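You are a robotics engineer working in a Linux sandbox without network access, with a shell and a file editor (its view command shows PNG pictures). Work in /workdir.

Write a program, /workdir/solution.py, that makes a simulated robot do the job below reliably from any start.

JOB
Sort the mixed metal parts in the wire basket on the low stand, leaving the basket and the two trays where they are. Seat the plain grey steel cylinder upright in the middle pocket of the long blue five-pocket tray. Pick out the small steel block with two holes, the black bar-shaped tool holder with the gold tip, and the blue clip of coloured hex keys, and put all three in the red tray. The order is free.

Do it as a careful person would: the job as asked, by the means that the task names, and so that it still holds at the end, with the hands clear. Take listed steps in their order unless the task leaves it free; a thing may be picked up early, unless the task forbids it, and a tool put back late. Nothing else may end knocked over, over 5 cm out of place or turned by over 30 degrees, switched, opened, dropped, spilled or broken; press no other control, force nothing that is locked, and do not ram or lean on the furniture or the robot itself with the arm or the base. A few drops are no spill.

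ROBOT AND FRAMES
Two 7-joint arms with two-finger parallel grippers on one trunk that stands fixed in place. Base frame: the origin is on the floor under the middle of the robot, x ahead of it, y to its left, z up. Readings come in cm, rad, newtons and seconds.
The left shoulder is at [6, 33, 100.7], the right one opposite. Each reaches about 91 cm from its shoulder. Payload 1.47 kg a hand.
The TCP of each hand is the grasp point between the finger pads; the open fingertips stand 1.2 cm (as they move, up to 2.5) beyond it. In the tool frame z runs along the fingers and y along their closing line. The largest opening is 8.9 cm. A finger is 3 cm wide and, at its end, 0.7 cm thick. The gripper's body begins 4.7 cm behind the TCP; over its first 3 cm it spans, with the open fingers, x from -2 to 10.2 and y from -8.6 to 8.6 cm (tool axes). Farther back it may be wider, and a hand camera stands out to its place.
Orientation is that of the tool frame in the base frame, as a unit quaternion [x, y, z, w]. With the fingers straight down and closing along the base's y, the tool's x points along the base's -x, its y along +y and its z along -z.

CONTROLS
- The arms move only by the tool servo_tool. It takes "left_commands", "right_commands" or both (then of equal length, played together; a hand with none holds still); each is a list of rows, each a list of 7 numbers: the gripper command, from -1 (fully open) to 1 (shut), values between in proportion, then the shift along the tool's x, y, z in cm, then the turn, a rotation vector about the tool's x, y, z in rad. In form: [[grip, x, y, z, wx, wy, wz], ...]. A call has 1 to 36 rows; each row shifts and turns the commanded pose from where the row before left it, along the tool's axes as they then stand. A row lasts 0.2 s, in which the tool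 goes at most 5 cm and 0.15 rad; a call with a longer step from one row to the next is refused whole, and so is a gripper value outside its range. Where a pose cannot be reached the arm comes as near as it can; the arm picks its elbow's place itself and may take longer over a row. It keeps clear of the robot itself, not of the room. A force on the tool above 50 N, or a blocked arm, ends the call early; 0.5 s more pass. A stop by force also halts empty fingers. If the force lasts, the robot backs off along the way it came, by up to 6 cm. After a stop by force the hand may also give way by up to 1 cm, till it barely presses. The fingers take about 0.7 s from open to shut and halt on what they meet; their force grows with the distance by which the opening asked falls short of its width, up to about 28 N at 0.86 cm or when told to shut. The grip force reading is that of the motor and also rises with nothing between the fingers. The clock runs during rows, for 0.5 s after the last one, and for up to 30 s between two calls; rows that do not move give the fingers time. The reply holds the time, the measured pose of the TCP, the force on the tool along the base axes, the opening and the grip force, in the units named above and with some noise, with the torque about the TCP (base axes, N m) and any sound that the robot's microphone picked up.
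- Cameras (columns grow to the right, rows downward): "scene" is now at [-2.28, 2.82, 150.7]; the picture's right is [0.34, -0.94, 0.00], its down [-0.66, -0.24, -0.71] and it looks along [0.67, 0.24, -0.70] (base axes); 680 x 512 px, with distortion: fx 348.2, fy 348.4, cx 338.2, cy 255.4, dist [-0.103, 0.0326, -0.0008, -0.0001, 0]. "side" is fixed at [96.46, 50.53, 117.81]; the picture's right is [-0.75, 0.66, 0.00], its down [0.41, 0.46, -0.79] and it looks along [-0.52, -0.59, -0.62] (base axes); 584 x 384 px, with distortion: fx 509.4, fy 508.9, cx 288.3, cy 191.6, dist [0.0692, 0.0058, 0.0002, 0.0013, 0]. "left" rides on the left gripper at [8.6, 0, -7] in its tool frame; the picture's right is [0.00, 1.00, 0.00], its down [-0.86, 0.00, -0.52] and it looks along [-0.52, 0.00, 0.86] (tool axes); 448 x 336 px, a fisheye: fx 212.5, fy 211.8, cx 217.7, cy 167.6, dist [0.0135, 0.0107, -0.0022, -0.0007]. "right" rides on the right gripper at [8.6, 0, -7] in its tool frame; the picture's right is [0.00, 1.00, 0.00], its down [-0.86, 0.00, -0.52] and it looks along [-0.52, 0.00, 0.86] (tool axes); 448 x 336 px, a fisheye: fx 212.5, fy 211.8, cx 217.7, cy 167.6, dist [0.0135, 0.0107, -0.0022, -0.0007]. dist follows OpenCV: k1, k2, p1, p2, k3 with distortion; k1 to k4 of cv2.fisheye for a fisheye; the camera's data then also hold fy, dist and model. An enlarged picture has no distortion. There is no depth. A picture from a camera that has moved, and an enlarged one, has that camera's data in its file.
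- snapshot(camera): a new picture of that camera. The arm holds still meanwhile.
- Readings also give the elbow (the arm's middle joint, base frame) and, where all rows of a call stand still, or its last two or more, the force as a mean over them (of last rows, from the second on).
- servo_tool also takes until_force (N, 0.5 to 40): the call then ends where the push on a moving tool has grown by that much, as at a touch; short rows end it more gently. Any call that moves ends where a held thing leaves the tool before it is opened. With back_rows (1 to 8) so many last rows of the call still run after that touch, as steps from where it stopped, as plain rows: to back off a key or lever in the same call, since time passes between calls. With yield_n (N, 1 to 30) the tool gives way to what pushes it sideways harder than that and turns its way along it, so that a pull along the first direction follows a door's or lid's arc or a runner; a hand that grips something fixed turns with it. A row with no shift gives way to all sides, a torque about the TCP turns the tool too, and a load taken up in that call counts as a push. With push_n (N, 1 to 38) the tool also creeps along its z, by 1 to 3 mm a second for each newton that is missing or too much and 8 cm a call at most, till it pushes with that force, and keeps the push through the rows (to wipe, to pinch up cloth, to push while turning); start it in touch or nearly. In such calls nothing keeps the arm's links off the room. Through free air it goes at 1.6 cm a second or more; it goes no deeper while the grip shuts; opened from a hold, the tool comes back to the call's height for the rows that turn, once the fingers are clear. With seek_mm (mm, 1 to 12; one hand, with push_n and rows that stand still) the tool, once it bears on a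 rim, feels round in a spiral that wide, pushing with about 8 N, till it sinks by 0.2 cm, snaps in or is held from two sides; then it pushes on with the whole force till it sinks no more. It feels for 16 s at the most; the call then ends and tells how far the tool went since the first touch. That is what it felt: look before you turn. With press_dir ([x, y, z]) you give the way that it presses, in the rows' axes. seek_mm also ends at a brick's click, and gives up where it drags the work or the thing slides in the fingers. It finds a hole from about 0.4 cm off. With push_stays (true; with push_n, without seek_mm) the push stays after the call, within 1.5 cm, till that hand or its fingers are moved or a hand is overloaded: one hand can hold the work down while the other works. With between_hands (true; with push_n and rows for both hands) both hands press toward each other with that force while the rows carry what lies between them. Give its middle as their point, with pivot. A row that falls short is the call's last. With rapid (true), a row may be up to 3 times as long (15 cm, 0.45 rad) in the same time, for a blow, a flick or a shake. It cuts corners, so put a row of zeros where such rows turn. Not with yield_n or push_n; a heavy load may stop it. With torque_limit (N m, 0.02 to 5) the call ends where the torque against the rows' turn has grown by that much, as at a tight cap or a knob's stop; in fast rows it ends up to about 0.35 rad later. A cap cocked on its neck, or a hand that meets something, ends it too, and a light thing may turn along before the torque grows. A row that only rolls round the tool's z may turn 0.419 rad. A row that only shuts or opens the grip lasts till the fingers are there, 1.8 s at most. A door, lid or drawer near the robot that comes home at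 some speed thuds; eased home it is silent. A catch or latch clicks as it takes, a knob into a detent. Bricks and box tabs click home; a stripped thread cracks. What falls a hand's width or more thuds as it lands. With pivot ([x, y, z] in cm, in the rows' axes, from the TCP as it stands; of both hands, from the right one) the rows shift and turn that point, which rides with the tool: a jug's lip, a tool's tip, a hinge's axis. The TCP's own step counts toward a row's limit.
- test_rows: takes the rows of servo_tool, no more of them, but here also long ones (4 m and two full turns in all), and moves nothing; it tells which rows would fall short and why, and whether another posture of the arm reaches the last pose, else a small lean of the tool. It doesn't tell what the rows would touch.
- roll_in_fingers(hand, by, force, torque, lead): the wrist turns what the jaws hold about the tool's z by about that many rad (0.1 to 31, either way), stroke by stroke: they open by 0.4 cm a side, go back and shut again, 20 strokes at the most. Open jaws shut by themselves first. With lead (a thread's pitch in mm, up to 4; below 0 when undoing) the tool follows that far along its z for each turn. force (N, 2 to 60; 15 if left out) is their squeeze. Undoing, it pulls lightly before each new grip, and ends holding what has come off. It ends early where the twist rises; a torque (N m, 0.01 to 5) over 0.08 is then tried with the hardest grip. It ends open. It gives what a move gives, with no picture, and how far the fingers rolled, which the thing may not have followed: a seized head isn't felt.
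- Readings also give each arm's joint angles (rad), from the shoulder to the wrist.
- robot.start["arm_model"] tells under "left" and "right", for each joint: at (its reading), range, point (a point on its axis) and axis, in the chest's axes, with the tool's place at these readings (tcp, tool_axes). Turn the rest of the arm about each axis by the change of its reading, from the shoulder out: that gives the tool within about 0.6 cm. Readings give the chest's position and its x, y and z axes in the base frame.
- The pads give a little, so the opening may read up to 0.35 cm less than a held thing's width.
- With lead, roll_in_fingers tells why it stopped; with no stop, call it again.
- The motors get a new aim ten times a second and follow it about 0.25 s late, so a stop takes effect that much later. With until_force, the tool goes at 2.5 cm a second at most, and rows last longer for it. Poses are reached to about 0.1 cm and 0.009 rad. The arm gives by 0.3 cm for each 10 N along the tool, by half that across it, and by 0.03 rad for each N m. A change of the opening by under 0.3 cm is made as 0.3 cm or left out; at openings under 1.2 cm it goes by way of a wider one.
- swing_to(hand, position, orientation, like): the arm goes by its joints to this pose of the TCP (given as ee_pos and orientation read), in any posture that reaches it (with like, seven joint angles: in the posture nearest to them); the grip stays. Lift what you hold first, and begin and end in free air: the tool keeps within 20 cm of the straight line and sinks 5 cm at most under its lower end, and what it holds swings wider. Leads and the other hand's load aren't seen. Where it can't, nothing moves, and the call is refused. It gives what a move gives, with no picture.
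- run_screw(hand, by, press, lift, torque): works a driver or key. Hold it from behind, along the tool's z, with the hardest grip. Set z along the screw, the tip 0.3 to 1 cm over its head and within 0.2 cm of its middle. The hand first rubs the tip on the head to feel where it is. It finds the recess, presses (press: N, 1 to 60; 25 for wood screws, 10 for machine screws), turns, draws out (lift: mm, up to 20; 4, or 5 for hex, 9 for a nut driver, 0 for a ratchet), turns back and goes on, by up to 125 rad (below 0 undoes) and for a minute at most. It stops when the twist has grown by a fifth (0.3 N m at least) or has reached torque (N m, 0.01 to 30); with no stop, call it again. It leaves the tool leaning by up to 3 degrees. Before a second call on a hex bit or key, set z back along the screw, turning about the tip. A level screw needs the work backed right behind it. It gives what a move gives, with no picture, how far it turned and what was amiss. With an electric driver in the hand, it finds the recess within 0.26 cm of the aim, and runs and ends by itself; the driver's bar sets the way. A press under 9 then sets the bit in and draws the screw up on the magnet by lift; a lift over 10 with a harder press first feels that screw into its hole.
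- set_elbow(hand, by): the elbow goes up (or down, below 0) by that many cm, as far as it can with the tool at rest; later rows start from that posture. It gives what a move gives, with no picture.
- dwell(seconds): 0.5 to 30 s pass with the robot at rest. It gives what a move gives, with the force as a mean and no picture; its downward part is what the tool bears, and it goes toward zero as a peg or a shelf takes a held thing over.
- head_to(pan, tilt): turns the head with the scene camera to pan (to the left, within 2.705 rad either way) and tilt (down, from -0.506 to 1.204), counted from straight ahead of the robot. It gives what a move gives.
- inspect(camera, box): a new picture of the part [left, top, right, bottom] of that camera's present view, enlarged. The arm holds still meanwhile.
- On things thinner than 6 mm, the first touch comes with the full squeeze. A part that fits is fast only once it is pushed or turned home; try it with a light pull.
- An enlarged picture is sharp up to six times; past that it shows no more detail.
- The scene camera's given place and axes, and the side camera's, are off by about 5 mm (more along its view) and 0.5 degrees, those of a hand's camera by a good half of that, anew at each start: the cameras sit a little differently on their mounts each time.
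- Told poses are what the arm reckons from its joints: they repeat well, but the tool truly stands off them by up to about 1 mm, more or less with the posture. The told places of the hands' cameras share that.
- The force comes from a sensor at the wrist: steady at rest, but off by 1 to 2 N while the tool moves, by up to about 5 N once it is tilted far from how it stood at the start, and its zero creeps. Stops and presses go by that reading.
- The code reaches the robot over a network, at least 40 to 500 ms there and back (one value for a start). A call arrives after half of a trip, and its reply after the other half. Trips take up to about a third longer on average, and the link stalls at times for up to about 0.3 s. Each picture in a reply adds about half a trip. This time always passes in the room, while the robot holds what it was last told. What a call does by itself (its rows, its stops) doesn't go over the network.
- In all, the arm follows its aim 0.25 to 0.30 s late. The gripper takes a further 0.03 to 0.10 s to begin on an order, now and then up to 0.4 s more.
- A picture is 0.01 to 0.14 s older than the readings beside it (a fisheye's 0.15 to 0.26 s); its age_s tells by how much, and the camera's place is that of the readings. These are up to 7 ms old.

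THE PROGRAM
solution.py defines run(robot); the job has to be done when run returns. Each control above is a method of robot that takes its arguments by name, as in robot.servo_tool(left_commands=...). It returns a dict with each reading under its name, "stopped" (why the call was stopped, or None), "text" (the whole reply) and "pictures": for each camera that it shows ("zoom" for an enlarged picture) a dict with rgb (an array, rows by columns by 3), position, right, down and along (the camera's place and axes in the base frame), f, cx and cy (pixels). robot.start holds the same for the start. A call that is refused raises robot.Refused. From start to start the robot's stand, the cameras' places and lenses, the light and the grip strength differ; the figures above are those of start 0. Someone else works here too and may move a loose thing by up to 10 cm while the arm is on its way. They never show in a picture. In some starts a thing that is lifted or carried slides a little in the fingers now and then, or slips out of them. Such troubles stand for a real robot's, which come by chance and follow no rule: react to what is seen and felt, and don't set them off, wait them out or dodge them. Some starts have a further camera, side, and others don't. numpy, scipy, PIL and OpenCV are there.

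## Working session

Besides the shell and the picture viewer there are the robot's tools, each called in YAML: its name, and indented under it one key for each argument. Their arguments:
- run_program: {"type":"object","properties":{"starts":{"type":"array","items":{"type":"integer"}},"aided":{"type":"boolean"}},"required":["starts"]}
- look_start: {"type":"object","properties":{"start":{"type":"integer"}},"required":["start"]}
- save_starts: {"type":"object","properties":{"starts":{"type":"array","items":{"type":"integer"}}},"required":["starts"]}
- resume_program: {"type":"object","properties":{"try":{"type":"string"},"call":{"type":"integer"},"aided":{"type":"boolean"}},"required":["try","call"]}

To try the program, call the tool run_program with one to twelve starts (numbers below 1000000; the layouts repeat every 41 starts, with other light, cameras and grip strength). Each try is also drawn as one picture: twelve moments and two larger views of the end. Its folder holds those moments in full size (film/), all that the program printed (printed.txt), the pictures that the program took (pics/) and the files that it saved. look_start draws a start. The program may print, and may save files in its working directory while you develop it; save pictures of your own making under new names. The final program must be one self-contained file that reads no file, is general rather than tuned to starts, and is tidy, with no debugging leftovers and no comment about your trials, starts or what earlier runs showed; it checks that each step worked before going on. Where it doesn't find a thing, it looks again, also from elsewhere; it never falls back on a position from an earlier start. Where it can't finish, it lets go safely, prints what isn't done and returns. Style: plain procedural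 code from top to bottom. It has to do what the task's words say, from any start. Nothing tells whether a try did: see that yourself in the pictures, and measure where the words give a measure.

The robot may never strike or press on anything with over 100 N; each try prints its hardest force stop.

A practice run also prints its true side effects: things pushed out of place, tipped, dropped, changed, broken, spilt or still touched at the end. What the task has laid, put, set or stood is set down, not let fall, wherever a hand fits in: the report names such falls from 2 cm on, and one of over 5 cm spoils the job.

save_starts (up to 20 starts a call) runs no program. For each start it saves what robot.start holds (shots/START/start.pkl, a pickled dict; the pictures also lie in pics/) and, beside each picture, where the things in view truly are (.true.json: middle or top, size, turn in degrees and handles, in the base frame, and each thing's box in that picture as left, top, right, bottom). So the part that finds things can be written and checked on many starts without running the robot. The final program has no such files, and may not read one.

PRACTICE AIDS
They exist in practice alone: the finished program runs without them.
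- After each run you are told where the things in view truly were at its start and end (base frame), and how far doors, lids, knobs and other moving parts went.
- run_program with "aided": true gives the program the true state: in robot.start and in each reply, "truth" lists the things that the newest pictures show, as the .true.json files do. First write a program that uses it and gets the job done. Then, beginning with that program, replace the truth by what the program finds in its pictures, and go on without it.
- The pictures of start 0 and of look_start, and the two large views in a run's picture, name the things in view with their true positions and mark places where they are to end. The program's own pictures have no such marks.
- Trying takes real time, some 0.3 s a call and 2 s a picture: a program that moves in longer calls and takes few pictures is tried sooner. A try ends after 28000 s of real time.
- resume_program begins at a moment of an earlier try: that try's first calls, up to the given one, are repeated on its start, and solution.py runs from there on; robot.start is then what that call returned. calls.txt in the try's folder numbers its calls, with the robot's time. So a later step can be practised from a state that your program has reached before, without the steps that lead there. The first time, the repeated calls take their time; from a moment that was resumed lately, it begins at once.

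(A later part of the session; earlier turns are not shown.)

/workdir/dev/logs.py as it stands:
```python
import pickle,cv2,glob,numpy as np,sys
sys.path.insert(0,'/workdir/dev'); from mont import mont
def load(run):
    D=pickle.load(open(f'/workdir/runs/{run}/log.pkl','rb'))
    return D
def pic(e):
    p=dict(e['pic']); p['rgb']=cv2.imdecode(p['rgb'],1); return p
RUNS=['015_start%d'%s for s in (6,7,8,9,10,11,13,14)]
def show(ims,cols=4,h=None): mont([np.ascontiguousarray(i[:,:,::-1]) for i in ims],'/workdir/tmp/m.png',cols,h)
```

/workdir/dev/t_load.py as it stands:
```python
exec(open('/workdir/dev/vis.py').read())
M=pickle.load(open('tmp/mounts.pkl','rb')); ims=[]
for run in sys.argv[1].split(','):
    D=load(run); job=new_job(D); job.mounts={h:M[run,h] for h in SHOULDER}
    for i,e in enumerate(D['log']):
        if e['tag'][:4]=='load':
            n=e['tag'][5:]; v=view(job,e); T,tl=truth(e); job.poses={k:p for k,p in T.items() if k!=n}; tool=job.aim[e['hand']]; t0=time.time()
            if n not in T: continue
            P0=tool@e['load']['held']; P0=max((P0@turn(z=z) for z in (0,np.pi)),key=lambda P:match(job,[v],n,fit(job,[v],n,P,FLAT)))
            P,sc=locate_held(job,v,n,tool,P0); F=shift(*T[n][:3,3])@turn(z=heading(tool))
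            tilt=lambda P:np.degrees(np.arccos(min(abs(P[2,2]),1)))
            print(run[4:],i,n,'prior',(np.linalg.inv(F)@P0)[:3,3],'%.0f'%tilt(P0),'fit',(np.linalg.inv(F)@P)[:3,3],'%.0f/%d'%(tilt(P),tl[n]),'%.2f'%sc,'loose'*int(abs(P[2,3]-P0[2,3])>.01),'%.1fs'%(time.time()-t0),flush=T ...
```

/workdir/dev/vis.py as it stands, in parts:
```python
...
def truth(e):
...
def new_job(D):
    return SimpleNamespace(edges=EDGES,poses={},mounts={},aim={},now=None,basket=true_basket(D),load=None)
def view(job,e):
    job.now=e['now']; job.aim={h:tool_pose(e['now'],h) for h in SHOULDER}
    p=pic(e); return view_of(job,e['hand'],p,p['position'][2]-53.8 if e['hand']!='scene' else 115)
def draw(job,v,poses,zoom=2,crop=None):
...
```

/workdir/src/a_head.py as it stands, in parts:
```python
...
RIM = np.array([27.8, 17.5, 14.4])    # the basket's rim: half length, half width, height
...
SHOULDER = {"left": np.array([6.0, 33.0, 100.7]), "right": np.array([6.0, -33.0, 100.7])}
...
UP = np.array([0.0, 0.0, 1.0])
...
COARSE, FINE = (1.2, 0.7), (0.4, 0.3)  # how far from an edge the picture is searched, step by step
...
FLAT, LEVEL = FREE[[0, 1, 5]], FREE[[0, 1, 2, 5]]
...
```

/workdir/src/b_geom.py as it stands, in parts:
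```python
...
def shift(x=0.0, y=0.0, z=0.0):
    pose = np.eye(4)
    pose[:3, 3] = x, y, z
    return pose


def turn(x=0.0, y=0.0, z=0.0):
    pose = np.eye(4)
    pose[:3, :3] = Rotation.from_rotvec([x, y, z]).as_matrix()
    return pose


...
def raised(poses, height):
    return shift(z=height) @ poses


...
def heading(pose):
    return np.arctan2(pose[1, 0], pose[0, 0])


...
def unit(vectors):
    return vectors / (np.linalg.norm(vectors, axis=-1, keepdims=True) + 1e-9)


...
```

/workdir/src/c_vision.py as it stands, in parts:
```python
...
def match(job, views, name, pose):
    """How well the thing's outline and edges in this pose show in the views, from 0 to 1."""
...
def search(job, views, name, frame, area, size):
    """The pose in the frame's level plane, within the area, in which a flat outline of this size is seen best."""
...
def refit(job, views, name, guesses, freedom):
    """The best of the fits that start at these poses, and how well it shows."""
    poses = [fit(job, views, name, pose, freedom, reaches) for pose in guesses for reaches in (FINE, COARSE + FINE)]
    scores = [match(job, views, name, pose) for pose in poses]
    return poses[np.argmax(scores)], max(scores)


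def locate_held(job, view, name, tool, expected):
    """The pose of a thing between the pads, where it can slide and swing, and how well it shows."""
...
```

View /workdir/tmp/m.png

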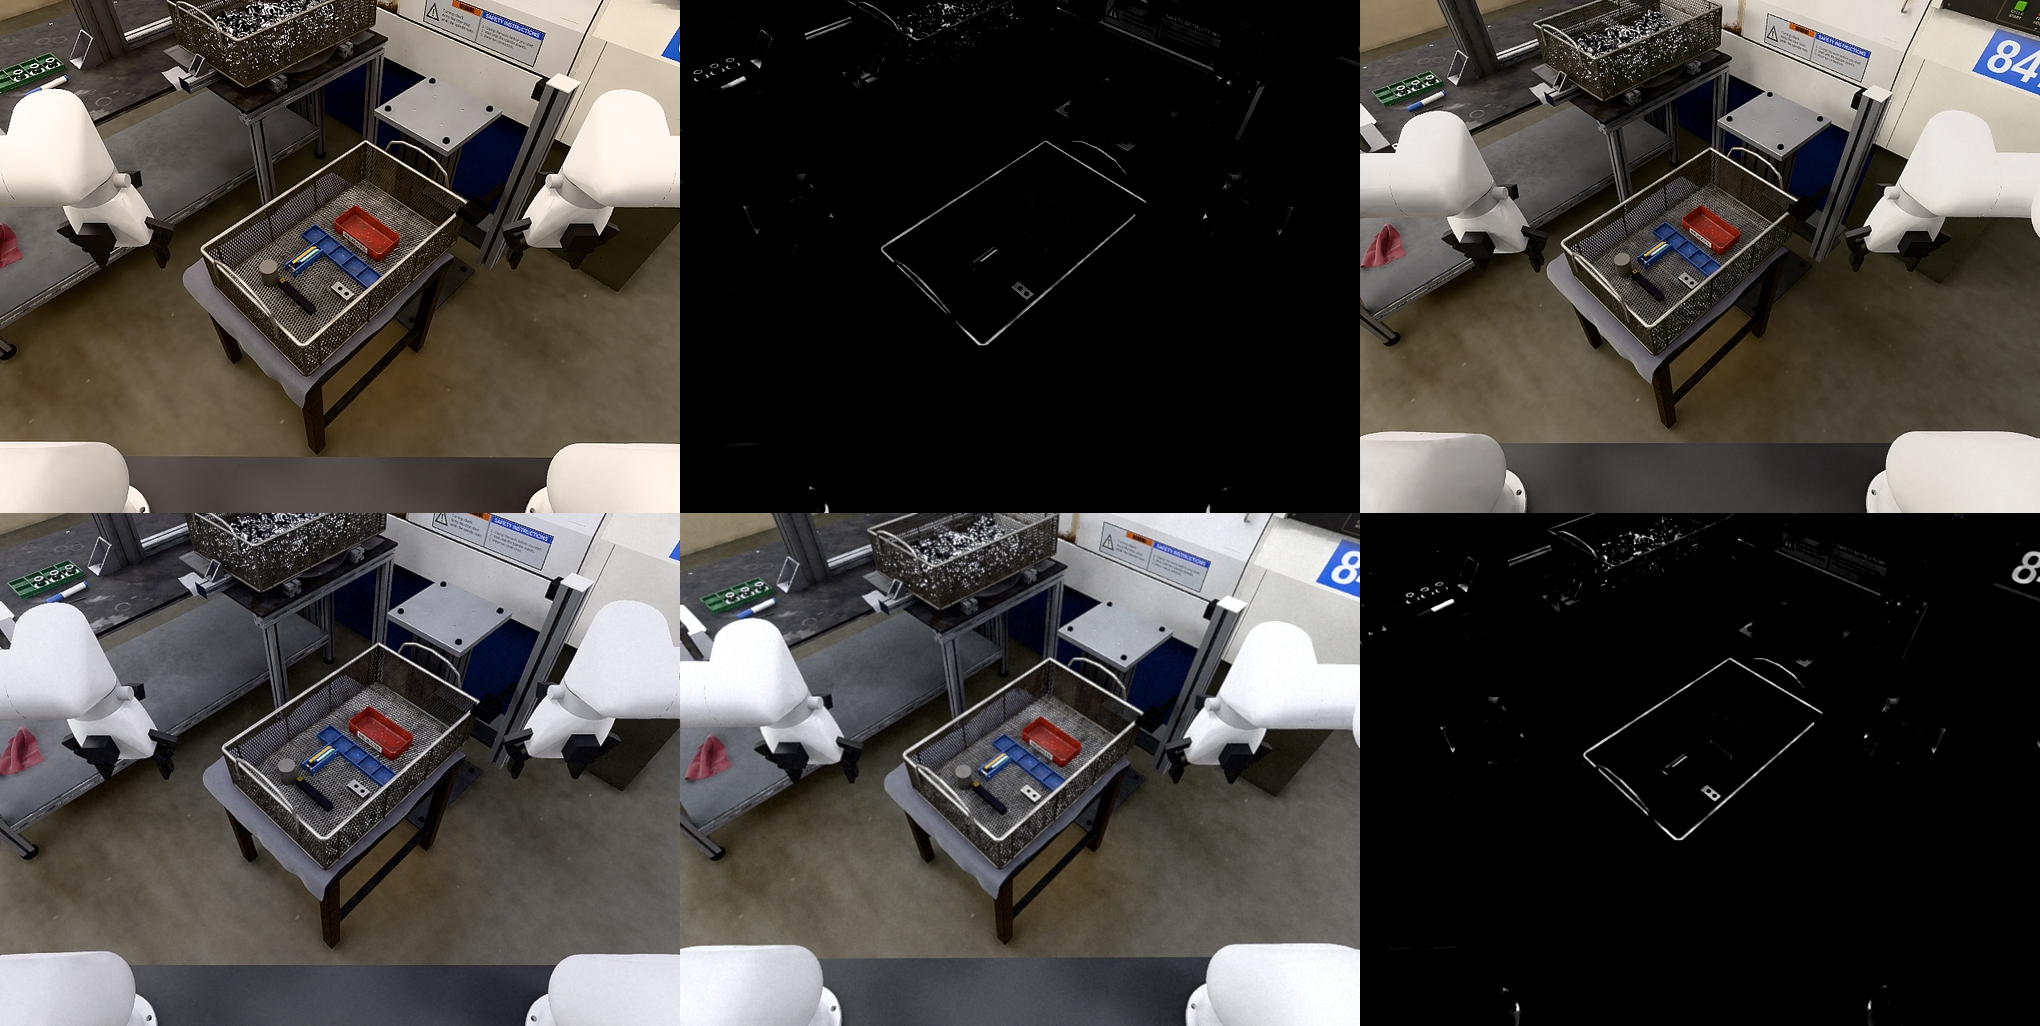

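```bash
cd /workdir; cat > tmp/a.py <<'E'
exec(open('/workdir/dev/vis.py').read())
M=pickle.load(open('tmp/mounts.pkl','rb'))
def rep(tag,P,T):
    d=P[:3,3]-T[:3,3]; a=(np.degrees(heading(P)-heading(T))+90)%180-90
    return f'{tag} {d} {a:.1f}'
for run in ('016_start3','016_start6','016_start9','016_start13'):
    D=load(run); job=new_job(D); T=job.basket; e=D['log'][1]; v=view(job,e); t0=time.time()
    res=[search(job,[v],'basket',shift(65,0,h),(60,75),2*RIM) for h in np.arange(44,90,4.0)]
    print([round(float(r[0]),2) for r in res])
    P=raised(max(res,key=lambda r:r[0])[1],-RIM[2]); print(run,rep('search',P,T),time.time()-t0)
    P=fit(job,[v],'basket',P,LEVEL,(3,2,1.2)); print(rep('   fit',P,T),match(job,[v],'basket',P))
    P=fit(job,[v],'basket',P,LEVEL,FINE); print(rep('   fine',P,T),match(job,[v],'basket',P))
    job.mounts={h:M[run,h] for h in SHOULDER}
    W=[view(job,e) for e in D['log'] if e['tag']=='wide']
    for name,V in (('head+3',[v]+W),('3',W),('head+1',[v,W[0]]),('1',[W[0]]),('2',W[1:])):
        Q=fit(job,V,'basket',P,LEVEL,(2,1.2,.7)); print(rep('   '+name,Q,T),match(job,V,'basket',Q), rep('fine',fit(job,V,'basket',Q,LEVEL,FINE),T))
E
python3 tmp/a.py
```

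```text
[0.06, 0.06, 0.06, 0.06, 0.06, 0.06, 0.09, 0.07, 0.05, 0.04, 0.04, 0.03]
016_start3 search [ 0.9  -0.14 -0.2 ] -1.4 0.8234758377075195
   fit [-0.01 -0.    0.99] -0.1 0.3099847903382623
   fine [-0.36 -0.02  1.21] -0.1 0.3215527474660881Traceback (most recent call last):
  File "/workdir/tmp/a.py", line 13, in <module>
    job.mounts={h:M[run,h] for h in SHOULDER}
                  ~^^^^^^^
KeyError: ('016_start3', 'left')
```

```bash
cd /workdir; cat dev/truemount.py; python3 -c "
import pickle; M=pickle.load(open('tmp/mounts.pkl','rb')); print(list(M))"; sed -i "s/job.mounts={h:M\[run,h\] for h in SHOULDER}/job.mounts={h:M.get((run.replace('016','015'),h),M.get((run.replace('016','012'),h))) for h in SHOULDER}/" tmp/a.py; python3 tmp/a.py
```

```text
exec(open('/workdir/dev/vis.py').read())
ALL=RUNS+['012_start%d'%s for s in (2,3,4,5)]
def skew(a): return np.array([[0,-a[2],a[1]],[a[2],0,-a[0]],[-a[1],a[0],0]])
out={}
for run in ALL:
    D=load(run); job=new_job(D)
    for hand in SHOULDER:
        E=[e for e in D['log'] if e['hand']==hand and e['tag'][:4] in('conf','load')]+[e for e in D['log'] if e['hand']==hand and e['tag']=='survey'][:4]
        V=[]
        for e in E:
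            if 'load' not in e or 'now' not in e: continue
            T,tilt=truth(e); V.append((view(job,e),{n:P for n,P in T.items()},[n for n in T if tilt[n]==0 and not(e['load'] and e['load']['name']==n)]))
        M=np.eye(4)
        for reach in (1.0,.6,.4,.3,.3):
            offsets=np.linspace(-reach,reach,41); C,J,L=[],[],[]
            for v,T,names in V:
                v.pose=camera_pose(v.picture)@M; job.poses=T; R=v.pose[:3,:3]
                for n in names:
                    if n=='keys': continue
                    c,j,l=edge_clues(job,v,n,T[n],offsets,reach<.5)
                    A=np.block([[-R,skew(T[n][:3,3]-v.pose[:3,3])@R],[np.zeros((3,3)),-R]])
                    C.append(c);J.append(j@A);L.append(l)
            change,slopes,lengths=map(np.concatenate,(C,J,L))
            peaks=np.minimum(change,1)*(change==maximum_filter1d(change,5,1)); peaks[:,[0,-1]]=0; step=np.zeros(6)
            for spread in np.geomspace(reach,reach/4,6):
                w=peaks*np.exp(-.5*((offsets-(slopes@step)[:,None])/spread)**2); W=slopes.T*lengths*w.max(1)**2
                step=np.linalg.solve(W@slopes+.1*np.eye(6),W@offsets[w.argmax(1)])
            M=M@nudged(np.eye(4),step)
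        d=difference(np.eye(4),M); print(run,hand,len(V),d[:3],np.degrees(d[3:]),flush=True); out[run,hand]=M
pickle.dump(out,open('/workdir/tmp/mounts.pkl','wb'))
[('015_start6', 'left'), ('015_start6', 'right'), ('015_start7', 'left'), ('015_start7', 'right'), ('015_start8', 'left'), ('015_start8', 'right'), ('015_start9', 'left'), ('015_start9', 'right'), ('015_start10', 'left'), ('015_start10', 'right'), ('015_start11', 'left'), ('015_start11', 'right'), ('015_start13', 'left'), ('015_start13', 'right'), ('015_start14', 'left'), ('015_start14', 'right'), ('012_start2', 'left'), ('012_start2', 'right'), ('012_start3', 'left'), ('012_start3', 'right'), ('012_start4', 'left'), ('012_start4', 'right'), ('012_start5', 'left'), ('012_start5', 'right')]
[0.06, 0.06, 0.06, 0.06, 0.06, 0.06, 0.09, 0.07, 0.05, 0.04, 0.04, 0.03]
016_start3 search [ 0.9  -0.14 -0.2 ] -1.4 0.8446009159088135
   fit [-0.01 -0.    0.99] -0.1 0.3099847903382623
   fine [-0.36 -0.02  1.21] -0.1 0.3215527474660881
   head+3 [0.48 0.08 0.16] -0.1 0.30857732350582157 fine [0.23 0.28 0.11] -0.1
   3 [-0.02  0.   -0.18] 0.5 0.32026408875992834 fine [ 0.21  0.1  -0.01] -0.4
   head+1 [ 0.6  -0.02  0.08] -0.2 0.33387959798770445 fine [ 0.33 -0.04  0.39] -0.0
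   1 [ 0.17  0.09 -0.25] -0.2 0.3714809304758842 fine [ 0.32 -0.   -0.09] -0.4
   2 [-0.09 -0.03 -0.19] 0.6 0.3088622216140384 fine [0.09 0.11 0.03] -0.1
[0.05, 0.05, 0.05, 0.05, 0.05, 0.06, 0.07, 0.05, 0.04, 0.03, 0.03, 0.03]
016_start6 search [-0.23  0.33 -0.2 ] -1.4 0.8542585372924805
   fit [-0.71  0.43  0.48] 0.1 0.28197802620752704
   fine [-0.79  0.4   0.44] 0.1 0.3087020444415289
   head+3 [-0.06 -0.09 -0.12] 0.2 0.4068806836012893 fine [ 0.1   0.01 -0.11] -0.0
   3 [-0.07 -0.08 -0.14] 0.2 0.46947824553643014 fine [ 0.09 -0.   -0.15] -0.1
   head+1 [ 0.04 -0.1  -0.16] 0.3 0.3974929214402807 fine [ 0.15 -0.01 -0.1 ] 0.1
   1 [-0.01 -0.11 -0.18] 0.4 0.5334590863057704 fine [ 0.13  0.01 -0.16] -0.2
   2 [-0.01 -0.11  0.02] 0.1 0.41249516952964604 fine [ 0.04  0.08 -0.04] -0.0
[0.12, 0.1, 0.1, 0.1, 0.11, 0.11, 0.14, 0.15, 0.09, 0.08, 0.07, 0.06]
016_start9 search [-1.03 -0.6   3.8 ] -1.4 0.8435778617858887
   fit [-0.42 -0.69  2.77] 0.1 0.43971765671502533
   fine [-0.56 -0.71  2.77] 0.3 0.4310979131332358
   head+3 [0.28 0.16 0.26] 0.2 0.3542310746874668 fine [0.25 0.14 0.05] 0.0
   3 [ 0.04  0.14 -0.06] 0.3 0.4850859883387566 fine [ 0.04  0.1  -0.15] -0.0
   head+1 [ 1.23 -1.34  1.57] 0.3 0.33034529964116405 fine [ 1.11 -1.43  1.61] 0.1
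   1 [-0.09 -0.09 -0.12] 0.3 0.48641138412072416 fine [-0.01  0.12 -0.14] -0.2
   2 [ 0.06  0.19 -0.  ] 0.3 0.4769919095280598 fine [ 0.06  0.07 -0.2 ] 0.0
[0.09, 0.09, 0.1, 0.11, 0.11, 0.12, 0.15, 0.1, 0.07, 0.07, 0.06, 0.05]
016_start13 search [-0.23  1.   -0.2 ] -1.4 0.8594496250152588
   fit [-0.03  0.91 -0.05] 0.0 0.41606688186768864
   fine [-0.38  0.99  0.25] 0.0 0.41454387304569246
   head+3 [-0.08  0.39  0.14] -0.2 0.41952063757305075 fine [0.16 0.39 0.23] -0.1
   3 [-0.04  0.16  0.04] 0.0 0.4614225824651664 fine [0.14 0.12 0.03] -0.2
   head+1 [-0.17  0.56  0.13] -0.1 0.44055228046593464 fine [-0.43  0.92  0.38] -0.0
   1 [ 0.01  0.02 -0.04] 0.2 0.4986514236885472 fine [ 0.12  0.04 -0.02] -0.2
   2 [-0.05  0.18  0.09] -0.2 0.46001340663945867 fine [0.15 0.28 0.19] -0.1
```

```bash
cd /workdir; grep -H -E "moved|Trouble|tilted" runs/01[2-5]*/printed.txt | cut -c1-210 | head -70; ls runs/015_start9
```

```text
runs/012_start2/printed.txt:   moved keys (u-10.6 v3.0 z1.8 az-134 t0) -> (u-9.2 v3.3 z1.8 az-145 t0) tilt 0
runs/012_start2/printed.txt:Trouble: the right hand was stopped on its way stopped in row 10 (right hand): the arm was blocked; the commanded pose is now the measured one 267.7
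runs/012_start2/printed.txt:Trouble: the steel block has shifted too far in the fingers
runs/012_start2/printed.txt:   moved block (u5.5 v-4.5 z3.3 az45 t-0) -> (u5.5 v-4.3 z0.9 az45 t0) tilt 0
runs/012_start2/printed.txt:Trouble: the right hand was stopped on its way stopped in row 9 (right hand): the arm was blocked (forearm on something outside); the commanded pose is now the measured one 315.0
runs/012_start2/printed.txt:Trouble: the right hand was stopped on its way stopped in row 9 (right hand): the arm was blocked (forearm on something outside); the commanded pose is now the measured one 365.1
runs/012_start2/printed.txt:Trouble: the right hand was stopped on its way stopped in row 10 (right hand): the arm was blocked (forearm on something outside); the commanded pose is now the measured one 478.3
runs/012_start2/printed.txt:Trouble: the right hand was stopped on its way stopped in row 10 (right hand): the arm was blocked (forearm on something outside); the commanded pose is now the measured one 534.5
runs/012_start2/printed.txt:Trouble: the right hand was stopped on its way stopped in row 10 (right hand): the arm was blocked; the commanded pose is now the measured one 590.9
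runs/012_start2/printed.txt:Trouble: the right hand was stopped on its way stopped in row 10 (right hand): the arm was blocked (forearm on something outside); the commanded pose is now the measured one 701.5
runs/012_start2/printed.txt:Trouble: the right hand was stopped on its way stopped in row 10 (right hand): the arm was blocked (forearm on something outside); the commanded pose is now the measured one 754.5
runs/012_start2/printed.txt:Trouble: the right hand was stopped on its way stopped in row 10 (right hand): the arm was blocked; the commanded pose is now the measured one 807.0
runs/012_start2/printed.txt:Trouble: the right hand was stopped on its way stopped in row 10 (right hand): the arm was blocked (forearm on something outside); the commanded pose is now the measured one 860.3
runs/012_start2/printed.txt:Trouble: the right hand was stopped on its way stopped in row 12 (right hand): the arm was blocked; the commanded pose is now the measured one 917.2
runs/012_start2/printed.txt:Trouble: the right hand was stopped on its way stopped in row 12 (right hand): the arm was blocked (forearm on something outside); the commanded pose is now the measured one 976.9
runs/012_start2/printed.txt:Trouble: the right hand was stopped on its way stopped in row 12 (right hand): the arm was blocked; the commanded pose is now the measured one 1037.5
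runs/012_start2/printed.txt:Trouble: the right hand was stopped on its way stopped in row 12 (right hand): the arm was blocked; the commanded pose is now the measured one 1098.2
runs/012_start3/printed.txt:Trouble: the hex key clip has slipped from the fingers stopped in row 2 (right hand): the held thing left the tool; the commanded pose is now the measured one 114.1
runs/012_start3/printed.txt:   moved keys (u8.9 v4.8 z5.0 az-165 t0) -> (u9.0 v4.9 z1.4 az-167 t0) tilt 0
runs/012_start3/printed.txt:Trouble: the right hand was stopped on its way stopped in row 10 (right hand): the arm was blocked; the commanded pose is now the measured one 151.7
runs/012_start3/printed.txt:Trouble: the right hand was stopped on its way stopped in row 10 (right hand): the arm was blocked (forearm on something outside); the commanded pose is now the measured one 206.9
runs/012_start3/printed.txt:Trouble: the steel block met something on its way into the tray stopped in row 5 (right hand): the arm was blocked; the commanded pose is now the measured one 265.1
runs/012_start3/printed.txt:Trouble: the right hand was stopped on its way stopped in row 8 (right hand): the arm was blocked (forearm on something outside); the commanded pose is now the measured one 317.6
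runs/012_start3/printed.txt:Trouble: the right hand was stopped on its way stopped in row 8 (right hand): the arm was blocked; the commanded pose is now the measured one 369.2
runs/012_start3/printed.txt:Trouble: the right hand was stopped on its way stopped in row 8 (right hand): the arm was blocked; the commanded pose is now the measured one 421.1
runs/012_start3/printed.txt:Trouble: the left hand was stopped on its way stopped in row 2 (left hand): the force on the tool changed by as much as was asked; the commanded pose now lies on the row's line, as f
runs/012_start3/printed.txt:Trouble: the steel cylinder has slipped from the fingers
runs/012_start3/printed.txt:   moved cylinder (u17.1 v7.6 z6.7 az135 t-0) -> (u16.8 v9.3 z3.0 az135 t0) tilt 0
runs/012_start3/printed.txt:Trouble: the left hand was stopped on its way stopped in row 1 (left hand): the force on the tool changed by as much as was asked; the commanded pose now lies on the row's line, as f
runs/012_start3/printed.txt:Trouble: the left hand was stopped on its way
runs/012_start3/printed.txt:   moved cylinder (u16.6 v9.3 z5.4 az135 t-1) -> (u16.5 v9.3 z3.0 az135 t0) tilt 0
runs/012_start3/printed.txt:Trouble: the right hand was stopped on its way stopped in row 13 (right hand): the arm was blocked; the commanded pose is now the measured one 652.6
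runs/012_start3/printed.txt:Trouble: the right hand was stopped on its way stopped in row 12 (right hand): the arm was blocked; the commanded pose is now the measured one 697.2
runs/012_start3/printed.txt:Trouble: the right hand was stopped on its way stopped in row 13 (right hand): the arm was blocked (forearm on something outside); the commanded pose is now the measured one 741.9
runs/012_start3/printed.txt:Trouble: the right hand was stopped on its way stopped in row 13 (right hand): the arm was blocked; the commanded pose is now the measured one 786.1
runs/012_start3/printed.txt:Trouble: the steel block has slipped from the fingers stopped in row 1 (right hand): the held thing left the tool; the commanded pose is now the measured one 828.3
runs/012_start3/printed.txt:   moved block (u5.2 v-5.1 z3.9 az45 t-0) -> (u5.1 v-4.8 z0.9 az47 t0) tilt 0
runs/012_start3/printed.txt:   moved block (u-12.1 v-5.0 z2.4 az45 t-0) -> (u-12.1 v-5.0 z1.3 az45 t0) tilt 0
runs/012_start4/printed.txt:   moved keys (u-10.7 v2.9 z1.8 az45 t0) -> (u-8.5 v3.2 z1.8 az45 t0) tilt 0
runs/012_start4/printed.txt:   moved block (u-11.8 v-4.4 z1.3 az45 t0) -> (u-13.8 v-4.4 z1.3 az45 t0) tilt 0
runs/012_start4/printed.txt:   moved holder (u-11.3 v-1.3 z2.6 az45 t-10) -> (u-11.2 v-1.5 z1.5 az45 t0) tilt 0
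runs/012_start5/printed.txt:    raise Trouble(f"the {hand} hand finds no free way")
runs/012_start5/printed.txt:<run_path>.Trouble: the left hand finds no free way
runs/015_start10/printed.txt:   moved keys (u-10.0 v2.8 z1.8 az-135 t0) -> (u-8.2 v3.0 z1.8 az-136 t0) tilt 0
runs/015_start10/printed.txt:   moved block (u-11.6 v-4.5 z1.3 az44 t0) -> (u-13.5 v-4.5 z1.3 az44 t0) tilt 0
runs/015_start10/printed.txt:   moved holder (u-11.2 v-1.3 z2.4 az36 t-10) -> (u-11.1 v-1.5 z1.5 az36 t0) tilt 0
runs/015_start11/printed.txt:   moved keys (u-10.6 v3.0 z1.8 az45 t0) -> (u-8.5 v3.2 z1.8 az45 t0) tilt 0
runs/015_start11/printed.txt:   moved block (u-11.7 v-4.3 z1.3 az45 t0) -> (u-13.8 v-4.2 z1.3 az46 t0) tilt 0
runs/015_start11/printed.txt:   moved holder (u-11.4 v-1.2 z2.4 az46 t-10) -> (u-11.3 v-1.3 z1.5 az46 t0) tilt 0
runs/015_start13/printed.txt:   moved blue (u-0.9 v0.5 z0.8 az-135 t0) -> (u-12.3 v-2.3 z0.8 az-169 t0) tilt 0
runs/015_start13/printed.txt:   moved red (u-10.8 v0.5 z2.0 az-135 t0) -> (u-19.4 v-4.5 z2.0 az-169 t0) tilt 0
runs/015_start13/printed.txt:Trouble: the hex key clip met something on its way into the tray stopped in row 5 (right hand): the force on the tool changed by as much as was asked; the commanded pose now lies on
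runs/015_start13/printed.txt:   moved keys (u-8.0 v4.5 z0.4 az-165 t0) -> (u-8.6 v5.2 z1.4 az-164 t0) tilt 0
runs/015_start13/printed.txt:   moved keys (u-20.4 v-2.1 z2.9 az-169 t0) -> (u-20.4 v-2.2 z1.8 az-169 t0) tilt 0
runs/015_start13/printed.txt:   moved block (u-15.9 v-8.0 z4.0 az11 t0) -> (u-15.7 v-8.3 z2.7 az11 t0) tilt 34
runs/015_start13/printed.txt:   tilted block (u-15.7 v-8.3 z2.7 az11 t0) 34
runs/015_start13/printed.txt:   tilted block (u-15.7 v-8.3 z2.7 az11 t0) 34
runs/015_start13/printed.txt:   tilted block (u-15.7 v-8.3 z2.7 az11 t0) 34
runs/015_start13/printed.txt:   tilted block (u-15.7 v-8.3 z2.7 az11 t0) 34
runs/015_start13/printed.txt:   tilted block (u-15.7 v-8.3 z2.7 az11 t0) 34
runs/015_start13/printed.txt:   tilted block (u-15.7 v-8.3 z2.7 az11 t0) 34
runs/015_start13/printed.txt:   tilted block (u-15.7 v-8.3 z2.7 az11 t0) 34
runs/015_start13/printed.txt:   tilted block (u-15.7 v-8.3 z2.7 az11 t0) 34
runs/015_start13/printed.txt:   tilted block (u-15.7 v-8.3 z2.7 az11 t0) 34
runs/015_start13/printed.txt:   tilted block (u-15.7 v-8.3 z2.7 az11 t0) 34
runs/015_start13/printed.txt:   tilted block (u-15.7 v-8.3 z2.7 az11 t0) 34
runs/015_start13/printed.txt:   tilted block (u-15.7 v-8.3 z2.7 az11 t0) 34
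runs/015_start13/printed.txt:   tilted block (u-15.7 v-8.3 z2.7 az11 t0) 34
runs/015_start13/printed.txt:   tilted block (u-15.7 v-8.3 z2.7 az11 t0) 34
runs/015_start13/printed.txt:Trouble: the tool holder met something on its way into the tray stopped in row 2 (right hand): the force on the tool changed by as much as was asked; the commanded pose now lies on 
calls.txt
film
film.png
log.pkl
pics
printed.txt
solution.py
```

```bash
cd /workdir; export OMP_NUM_THREADS=1; (python3 dev/t_load.py 015_start6,015_start7,015_start8,015_start9,012_start3 > tmp/o1.txt 2>&1 &) ; python3 dev/t_load.py 015_start10,015_start11,015_start13,015_start14 > tmp/o2.txt 2>&1; sleep 15; cat tmp/o1.txt tmp/o2.txt | cut -c1-150
```

```text
start6 11 keys prior [-0.06  0.06 -0.06] 0 fit [-0.16  0.   -0.06] 0/0 0.69  1.0s
start6 17 keys prior [0.2  0.01 0.08] 0 fit [0.07 0.06 0.08] 0/0 0.75  1.0s
start6 18 keys prior [ 0.01 -0.02  0.01] 1 fit [ 0.14 -0.01  0.01] 1/0 0.70  1.0s
start6 29 block prior [-0.14  0.02  0.09] 0 fit [-0.14 -0.03  0.09] 0/0 0.72  0.4s
start6 30 block prior [-0.01 -0.08  0.03] 0 fit [-0.14 -0.06  0.03] 0/0 0.73  0.4s
start6 36 block prior [ 0.18  0.06 -0.12] 0 fit [-0.07  0.1  -0.12] 0/0 0.67  0.4s
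start6 37 block prior [-0.02 -0.06  0.04] 0 fit [-0.04  0.    0.04] 0/0 0.68  0.4s
start6 48 holder prior [0.21 0.01 0.04] 0 fit [0.02 0.03 0.04] 0/0 0.68  0.4s
start6 49 holder prior [-0.01  0.03  0.14] 10 fit [-0.06 -0.    0.14] 10/12 0.66  0.4s
start6 55 holder prior [-0.18  0.02  0.07] 0 fit [-0.05  0.02  0.07] 0/0 0.65  0.4s
start6 56 holder prior [ 0.    0.01 -0.  ] 10 fit [-0.06  0.08 -0.  ] 10/10 0.72  0.4s
start6 57 holder prior [ 0.11 -0.06  0.32] 0 fit [-0.05  0.04  0.32] 0/4 0.61  0.4s
start6 63 holder prior [0.09 0.01 0.  ] 1 fit [ 0.   -0.01  0.  ] 1/0 0.68  0.4s
start6 64 holder prior [-0.04 -0.06  0.08] 10 fit [-0.06  0.02  0.08] 10/10 0.68  0.4s
start6 70 cylinder prior [ 0.16 -0.1  -0.07] 1 fit [-0.1  -0.05 -0.07] 1/0 0.63  0.3s
start6 71 cylinder prior [0.02 0.03 0.  ] 0 fit [-0.03 -0.05  0.  ] 0/0 0.60  0.3s
start6 72 cylinder prior [0.04 0.03 0.01] 0 fit [ 0.01 -0.02  0.01] 0/1 0.64  0.3s
start7 11 keys prior [ 0.07 -0.   -0.12] 0 fit [-0.22 -0.09 -0.12] 0/0 0.70  1.0s
start7 12 keys prior [-0.01 -0.07 -0.04] 0 fit [-0.18 -0.18 -0.04] 0/0 0.67  1.0s
start7 18 keys prior [-0.11  0.07 -0.  ] 0 fit [-0.06  0.01 -0.  ] 0/0 0.72  1.0s
start7 19 keys prior [-0.01 -0.08 -0.04] 0 fit [-0.03 -0.06 -0.04] 0/0 0.71  1.0s
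start7 30 block prior [-0.03  0.04 -0.12] 0 fit [-0.15 -0.01 -0.12] 0/0 0.69  0.4s
start7 31 block prior [-0.04 -0.04 -0.05] 0 fit [-0.03 -0.06 -0.05] 0/0 0.71  0.4s
start7 37 block prior [-0.08  0.03  0.02] 0 fit [ 0.01 -0.06  0.02] 0/0 0.66  0.4s
start7 38 block prior [ 0.04  0.02 -0.03] 0 fit [-0.56  0.02 -0.92] 13/0 0.69 loose 0.4s
start7 49 holder prior [-0.14  0.07  0.06] 0 fit [-0.01  0.05  0.06] 0/0 0.68  0.4s
start7 50 holder prior [ 0.   -0.07  0.  ] 10 fit [-0.02 -0.03  0.  ] 10/10 0.73  0.4s
start7 56 cylinder prior [0.   0.04 0.03] 0 fit [ 0.02 -0.07  0.03] 0/0 0.56  0.3s
start7 57 cylinder prior [-0.09 -0.07 -0.14] 0 fit [ 0.03 -0.07  0.08] 0/0 0.57 loose 0.3s
start8 11 keys prior [-0.03 -0.01  0.01] 0 fit [-0.2  -0.1   0.01] 0/0 0.71  1.0s
start8 12 keys prior [ 0.03 -0.03  0.12] 0 fit [-0.14 -0.16  0.12] 0/0 0.66  1.0s
start8 18 keys prior [-0.02 -0.04  0.16] 0 fit [-0.07 -0.01  0.16] 0/0 0.68  1.0s
start8 19 keys prior [ 0.06  0.03 -0.01] 0 fit [-0.01  0.03 -0.01] 0/0 0.67  1.0s
start8 30 block prior [-0.07 -0.05 -0.01] 0 fit [-0.02 -0.04 -0.01] 0/0 0.68  0.4s
start8 31 block prior [ 0.01 -0.01  0.02] 0 fit [-1.4  -0.01 -1.64] 20/0 0.64 loose 0.4s
start8 42 holder prior [-0.07 -0.02 -0.07] 0 fit [ 0.05 -0.01 -0.07] 0/0 0.67  0.4s
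start8 43 holder prior [0.05 0.02 0.  ] 10 fit [0.05 0.04 0.  ] 10/10 0.68  0.4s
start8 49 cylinder prior [-0.13 -0.02  0.04] 0 fit [-0.05 -0.08  0.04] 0/0 0.58  0.3s
start8 50 cylinder prior [0.09 0.03 0.01] 0 fit [-0.02 -0.09  0.01] 0/0 0.53  0.3s
start9 11 keys prior [-0.04 -0.03 -0.03] 0 fit [-0.12 -0.   -0.03] 0/0 0.69  1.0s
start9 12 keys prior [ 0.    0.07 -0.01] 0 fit [-0.1   0.07 -0.01] 0/0 0.66  1.0s
start9 18 keys prior [ 0.14 -0.05  1.88] 0 fit [ 0.03 -0.05  0.08] 2/0 0.78 loose 1.0s
start9 24 keys prior [0.06 0.   0.02] 0 fit [ 0.13 -0.04  0.02] 0/0 0.72  1.0s
start9 25 keys prior [-0.01  0.04  0.23] 0 fit [0.06 0.02 0.23] 0/2 0.69  1.0s
start9 36 block prior [-0.21 -0.05  0.03] 0 fit [-0.02 -0.07  0.03] 0/0 0.71  0.4s
start9 37 block prior [ 0.04  0.08 -0.04] 0 fit [-0.01 -0.01 -0.04] 0/0 0.69  0.4s
start9 48 block prior [-0.02 -0.02  0.02] 0 fit [0.03 0.05 0.02] 0/0 0.65  0.4s
start9 49 block prior [-0.    0.01 -0.  ] 0 fit [-0.27  0.01 -0.38] 8/0 0.69 loose 0.4s
start9 60 holder prior [-0.09  0.01 -0.01] 0 fit [-0.1  -0.03 -0.01] 0/0 0.71  0.4s
start9 66 holder prior [-0.22 -0.05 -0.01] 0 fit [ 0.03  0.03 -0.01] 0/0 0.69  0.4s
start9 72 holder prior [-0.02 -0.03  0.09] 0 fit [ 0.07 -0.03  0.09] 0/0 0.66  0.4s
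start9 73 holder prior [ 0.03 -0.03 -0.01] 0 fit [ 0.07 -0.03 -0.01] 0/0 0.73  0.4s
start9 74 holder prior [-0.    0.03 -0.01] 0 fit [ 0.06  0.02 -0.01] 0/0 0.75  0.4s
start9 80 holder prior [ 0.04 -0.04 -0.  ] 0 fit [ 0.09 -0.02 -0.  ] 0/0 0.72  0.4s
start9 81 holder prior [-0.08  0.02 -0.04] 10 fit [-0.08  0.01 -0.04] 10/10 0.72  0.4s
start9 87 cylinder prior [ 0.02 -0.03  1.65] 0 fit [ 0.07 -0.03  0.26] 1/0 0.70 loose 0.3s
start9 88 cylinder prior [ 0.11 -0.01  0.18] 0 fit [ 0.12 -0.01  0.18] 0/0 0.70  0.3s
start9 89 cylinder prior [-0.11  0.09 -0.07] 0 fit [ 0.01  0.05 -0.07] 0/0 0.73  0.3s
start3 11 keys prior [-0.02 -0.04 -0.11] 0 fit [-0.13  0.02 -0.11] 0/0 0.62  1.0s
start3 22 keys prior [-0.06 -0.05  0.28] 0 fit [ 0.01 -0.01  0.28] 0/1 0.75  1.0s
start3 28 keys prior [-0.05 -0.12  0.02] 0 fit [-0.08 -0.07  0.02] 0/0 0.73  1.0s
start3 34 block prior [ 0.01 -0.06 -0.05] 0 fit [-0.93 -0.05 -1.25] 15/0 0.70 loose 0.4s
start3 35 block prior [ 0.04 -0.02  0.03] 0 fit [-0.04  0.01  0.03] 0/0 0.63  0.4s
start3 41 block prior [ 0.06 -0.02 -0.01] 0 fit [-0.07  0.03 -0.01] 0/1 0.61  0.4s
start3 47 block prior [-0.03 -0.12 -0.01] 0 fit [-0.07 -0.04 -0.01] 0/0 0.63  0.4s
start3 53 block prior [-0.09 -0.07  0.03] 0 fit [-0.04 -0.01  0.03] 0/0 0.60  0.4s
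start3 59 holder prior [-0.05 -0.01  0.02] 0 fit [-0.11  0.08  0.02] 0/0 0.50  0.4s
start3 75 cylinder prior [ 0.03 -0.01  0.16] 0 fit [0.06 0.01 0.16] 0/1 0.65  0.3s
start3 76 cylinder prior [0.   0.03 0.05] 0 fit [0.01 0.09 0.05] 0/1 0.63  0.3s
start3 82 keys prior [-0.12 -0.12  0.08] 0 fit [ 0.02 -0.02  0.08] 0/2 0.66  0.8s
start3 88 keys prior [-0.16 -0.12 -0.02] 0 fit [-0.04 -0.04 -0.02] 0/0 0.66  0.9s
start3 94 keys prior [-0.14 -0.06  0.33] 0 fit [0.1  0.01 0.33] 0/1 0.66  0.9s
start3 100 keys prior [-0.07 -0.08 -0.03] 0 fit [-0.11 -0.04 -0.03] 0/1 0.65  0.9s
start3 111 block prior [ 0.   -0.03  0.64] 0 fit [-0.61 -0.03 -0.07] 8/2 0.58 loose 0.4s
start10 11 keys prior [0.05 0.03 0.21] 0 fit [-0.12 -0.15  0.21] 0/0 0.70  1.0s
start10 12 keys prior [0.11 0.01 0.01] 0 fit [-0.06 -0.1   0.01] 0/0 0.67  1.0s
start10 18 keys prior [0.12 0.02 0.26] 0 fit [ 0.07 -0.04  0.26] 0/0 0.77  1.0s
start10 19 keys prior [-0.05 -0.03  0.05] 0 fit [ 0.03 -0.07  0.05] 0/0 0.74  1.1s
start10 30 block prior [-0.06  0.02  0.14] 0 fit [ 0.09 -0.1   0.14] 0/0 0.70  0.4s
start10 31 block prior [-0.01 -0.05 -0.09] 0 fit [-0.01 -0.12 -0.09] 0/0 0.69  0.4s
start10 37 block prior [ 0.11  0.   -0.08] 0 fit [-0.07 -0.01 -0.08] 0/0 0.65  0.4s
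start10 38 block prior [-0.05 -0.    0.01] 0 fit [-0.05 -0.01  0.01] 0/0 0.66  0.4s
start10 49 holder prior [ 0.08 -0.01  0.04] 0 fit [0.02 0.03 0.04] 0/0 0.73  0.4s
start10 50 holder prior [-0.1  -0.04  0.11] 10 fit [-0.   -0.01  0.11] 10/10 0.73  0.4s
start10 56 cylinder prior [ 0.04  0.09 -0.08] 0 fit [ 0.06 -0.01 -0.08] 0/0 0.61  0.3s
start10 57 cylinder prior [ 0.   -0.07  0.02] 0 fit [ 0.09 -0.08  0.02] 0/0 0.62  0.3s
start11 11 keys prior [ 0.03 -0.06 -0.11] 0 fit [-0.1  -0.15 -0.11] 0/0 0.70  1.0s
start11 12 keys prior [ 0.04  0.07 -0.07] 0 fit [-0.15 -0.1  -0.07] 0/0 0.64  1.0s
start11 18 keys prior [-0.04  0.04  0.03] 0 fit [-0.07 -0.03  0.03] 0/0 0.71  1.0s
start11 19 keys prior [0.04 0.02 0.03] 0 fit [-0.04  0.01  0.03] 0/0 0.71  1.0s
start11 30 block prior [-0.12  0.04  0.13] 0 fit [ 0.05 -0.03  0.13] 0/0 0.71  0.4s
start11 31 block prior [ 0.01 -0.03  0.  ] 0 fit [-0.04 -0.05  0.  ] 0/0 0.73  0.4s
start11 37 block prior [0.08 0.   0.09] 0 fit [ 0.05 -0.05  0.09] 0/0 0.67  0.4s
start11 38 block prior [-0.    0.03 -0.07] 0 fit [-0.48  0.03 -0.76] 11/0 0.68 loose 0.4s
start11 49 holder prior [0.06 0.02 0.08] 0 fit [ 0.06 -0.06  0.08] 0/0 0.67  0.4s
start11 50 holder prior [-0.    0.08  0.01] 10 fit [-0.04  0.01  0.01] 10/10 0.70  0.4s
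start11 56 cylinder prior [-0.02 -0.02 -0.  ] 0 fit [-0.03 -0.07 -0.  ] 0/0 0.57  0.3s
start11 57 cylinder prior [-0.   -0.04  0.02] 0 fit [-0.05 -0.09  0.02] 0/0 0.53  0.3s
start13 11 keys prior [-0.08  0.02 -0.12] 0 fit [-0.03  0.13 -0.12] 0/0 0.66  1.0s
start13 12 keys prior [-0.09  0.01 -0.01] 0 fit [-0.04  0.18 -0.01] 0/0 0.64  0.9s
start13 18 keys prior [ 0.27 -0.03  1.72] 0 fit [ 0.04 -0.03  0.12] 0/0 0.76 loose 1.0s
start13 19 keys prior [ 0.72 -0.05  1.42] 0 fit [ 0.13 -0.05  0.21] 18/20 0.60 loose 1.0s
start13 20 keys prior [ 0.12 -0.1   0.29] 0 fit [-0.13 -0.06  0.29] 0/24 0.54  1.0s
start13 26 keys prior [ 0.02 -0.02 -0.07] 0 fit [ 0.12 -0.02 -0.07] 0/0 0.69  1.0s
start13 27 keys prior [ 0.   -0.06  0.01] 0 fit [ 0.1  -0.09  0.01] 0/0 0.70  1.0s
start13 41 block prior [ 0.1  -0.06 -0.  ] 0 fit [-0.06 -0.   -0.  ] 0/4 0.67  0.4s
start13 42 block prior [0.   0.01 0.06] 0 fit [0.   0.   0.06] 0/4 0.66  0.4s
start13 56 holder prior [ 0.14 -0.06 -0.18] 0 fit [ 0.25 -0.06 -0.58] 6/0 0.52 loose 0.4s
start13 57 holder prior [0.03 0.04 0.08] 5 fit [0.01 0.07 0.08] 5/5 0.48  0.4s
start13 58 holder prior [0.01 0.02 0.03] 0 fit [0.06 0.05 0.03] 0/1 0.57  0.4s
start13 64 holder prior [ 0.01 -0.03  0.04] 0 fit [ 0.18 -0.03 -0.6 ] 4/0 0.65 loose 0.4s
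start13 65 holder prior [-0.05  0.01  0.29] 5 fit [ 0.03  0.01 -0.56] 4/4 0.54 loose 0.4s
start13 66 holder prior [ 0.05 -0.03  0.03] 0 fit [ 0.02 -0.05  0.03] 0/0 0.62  0.4s
start13 72 holder prior [-0.08 -0.05  0.05] 0 fit [-0.06 -0.01  0.05] 0/0 0.57  0.4s
start13 73 holder prior [0.02 0.01 0.33] 5 fit [-0.08  0.11  0.33] 5/5 0.53  0.4s
start13 74 holder prior [ 0.05 -0.03 -0.07] 0 fit [ 0.04 -0.03 -0.07] 0/0 0.63  0.4s
start13 80 holder prior [-0.09 -0.05  0.  ] 0 fit [0.02 0.01 0.  ] 0/0 0.59  0.4s
start13 86 cylinder prior [-0.01  0.03  0.02] 0 fit [0.09 0.08 0.02] 0/0 0.62  0.3s
start13 87 cylinder prior [0.08 0.02 0.3 ] 0 fit [0.12 0.08 0.3 ] 0/1 0.77  0.3s
start13 93 holder prior [-0.03 -0.07  0.16] 0 fit [ 0.04 -0.01  0.16] 0/0 0.57  0.4s
start13 94 holder prior [-0.06  0.06 -0.03] 5 fit [ 0.01  0.01 -0.03] 5/5 0.50  0.4s
start13 95 holder prior [-0.05  0.02  0.05] 0 fit [-0.01  0.07  0.05] 0/1 0.61  0.4s
start14 11 keys prior [-0.09 -0.    0.05] 0 fit [-0.06 -0.05  0.05] 0/0 0.67  1.0s
start14 12 keys prior [ 0.05  0.02 -0.03] 0 fit [-0.16 -0.05 -0.03] 0/0 0.62  1.0s
start14 18 keys prior [-0.2  -0.02 -0.37] 0 fit [ 0.02 -0.02  0.13] 1/0 0.76 loose 0.9s
start14 19 keys prior [0.08 0.05 0.02] 0 fit [ 0.13 -0.03  0.02] 0/0 0.74  1.0s
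start14 30 block prior [-0.12 -0.01 -0.13] 0 fit [-0.02 -0.02 -0.13] 0/0 0.69  0.4s
start14 31 block prior [-0.   -0.01  0.04] 0 fit [ 0.02 -0.07  0.04] 0/0 0.71  0.4s
start14 37 block prior [-0.02  0.01 -0.06] 0 fit [-0.1  -0.06 -0.06] 0/0 0.68  0.4s
start14 38 block prior [-0.05 -0.01 -0.04] 0 fit [-0.08 -0.01 -0.04] 0/0 0.71  0.4s
start14 49 holder prior [-0.03  0.07 -0.08] 0 fit [-0.14  0.08 -0.08] 0/0 0.61  0.4s
start14 50 holder prior [ 0.01 -0.01  0.  ] 0 fit [-0.03  0.04 -0.  ] 0/0 0.54  0.4s
start14 56 holder prior [ 0.1  -0.02  0.02] 0 fit [-0.02 -0.05  0.02] 0/0 0.69  0.4s
start14 57 holder prior [-0.05 -0.01 -0.12] 10 fit [-0.06  0.01 -0.12] 10/10 0.69  0.4s
start14 63 cylinder prior [ 0.04  0.   -0.03] 0 fit [ 0.01 -0.02 -0.03] 0/0 0.65  0.3s
start14 64 cylinder prior [ 0.09 -0.01  0.09] 0 fit [ 0.09 -0.01  0.09] 0/0 0.67  0.3s
start14 65 cylinder prior [-0.09  0.03 -0.01] 0 fit [-0.   -0.01 -0.01] 0/0 0.66  0.3s
```

```bash
cd /workdir; cat > tmp/b.py <<'E'
exec(open('/workdir/dev/vis.py').read())
M=pickle.load(open('tmp/mounts.pkl','rb')); ims=[]
for run,i in (('015_start7',38),('015_start8',31),('012_start3',34),('015_start11',38),('015_start13',56),('015_start13',64),('015_start13',20),('012_start3',111)):
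    D=load(run); job=new_job(D); job.mounts={h:M[run,h] for h in SHOULDER}; e=D['log'][i]
    n=e['tag'][5:]; v=view(job,e); T,tl=truth(e); job.poses={k:p for k,p in T.items() if k!=n}; tool=job.aim[e['hand']]
    P0=tool@e['load']['held']; P0=max((P0@turn(z=z) for z in (0,np.pi)),key=lambda P:match(job,[v],n,fit(job,[v],n,P,FLAT)))
    across=tool[:3,1]; ahead=unit(np.cross(across,UP)); level=np.array([[*ahead,0,0,0],[*across,0,0,0]])
    S,s0=refit(job,[v],n,[P0],level)
    P,sc=locate_held(job,v,n,tool,P0); print(run,i,n,round(s0,2),round(sc,2))
    im=draw(job,v,{n:S,n+'_':P},4,crop=14); ims.append(cv2.resize(im,None,fx=480/im.shape[0],fy=480/im.shape[0],interpolation=cv2.INTER_AREA))
show(ims,4)
E
python3 tmp/b.py
```

```text
015_start7 38 block 0.54 0.69
015_start8 31 block 0.49 0.64
012_start3 34 block 0.54 0.7
015_start11 38 block 0.6 0.68
015_start13 56 holder 0.47 0.52
015_start13 64 holder 0.58 0.65
015_start13 20 keys 0.54 0.54
012_start3 111 block 0.5 0.58
```

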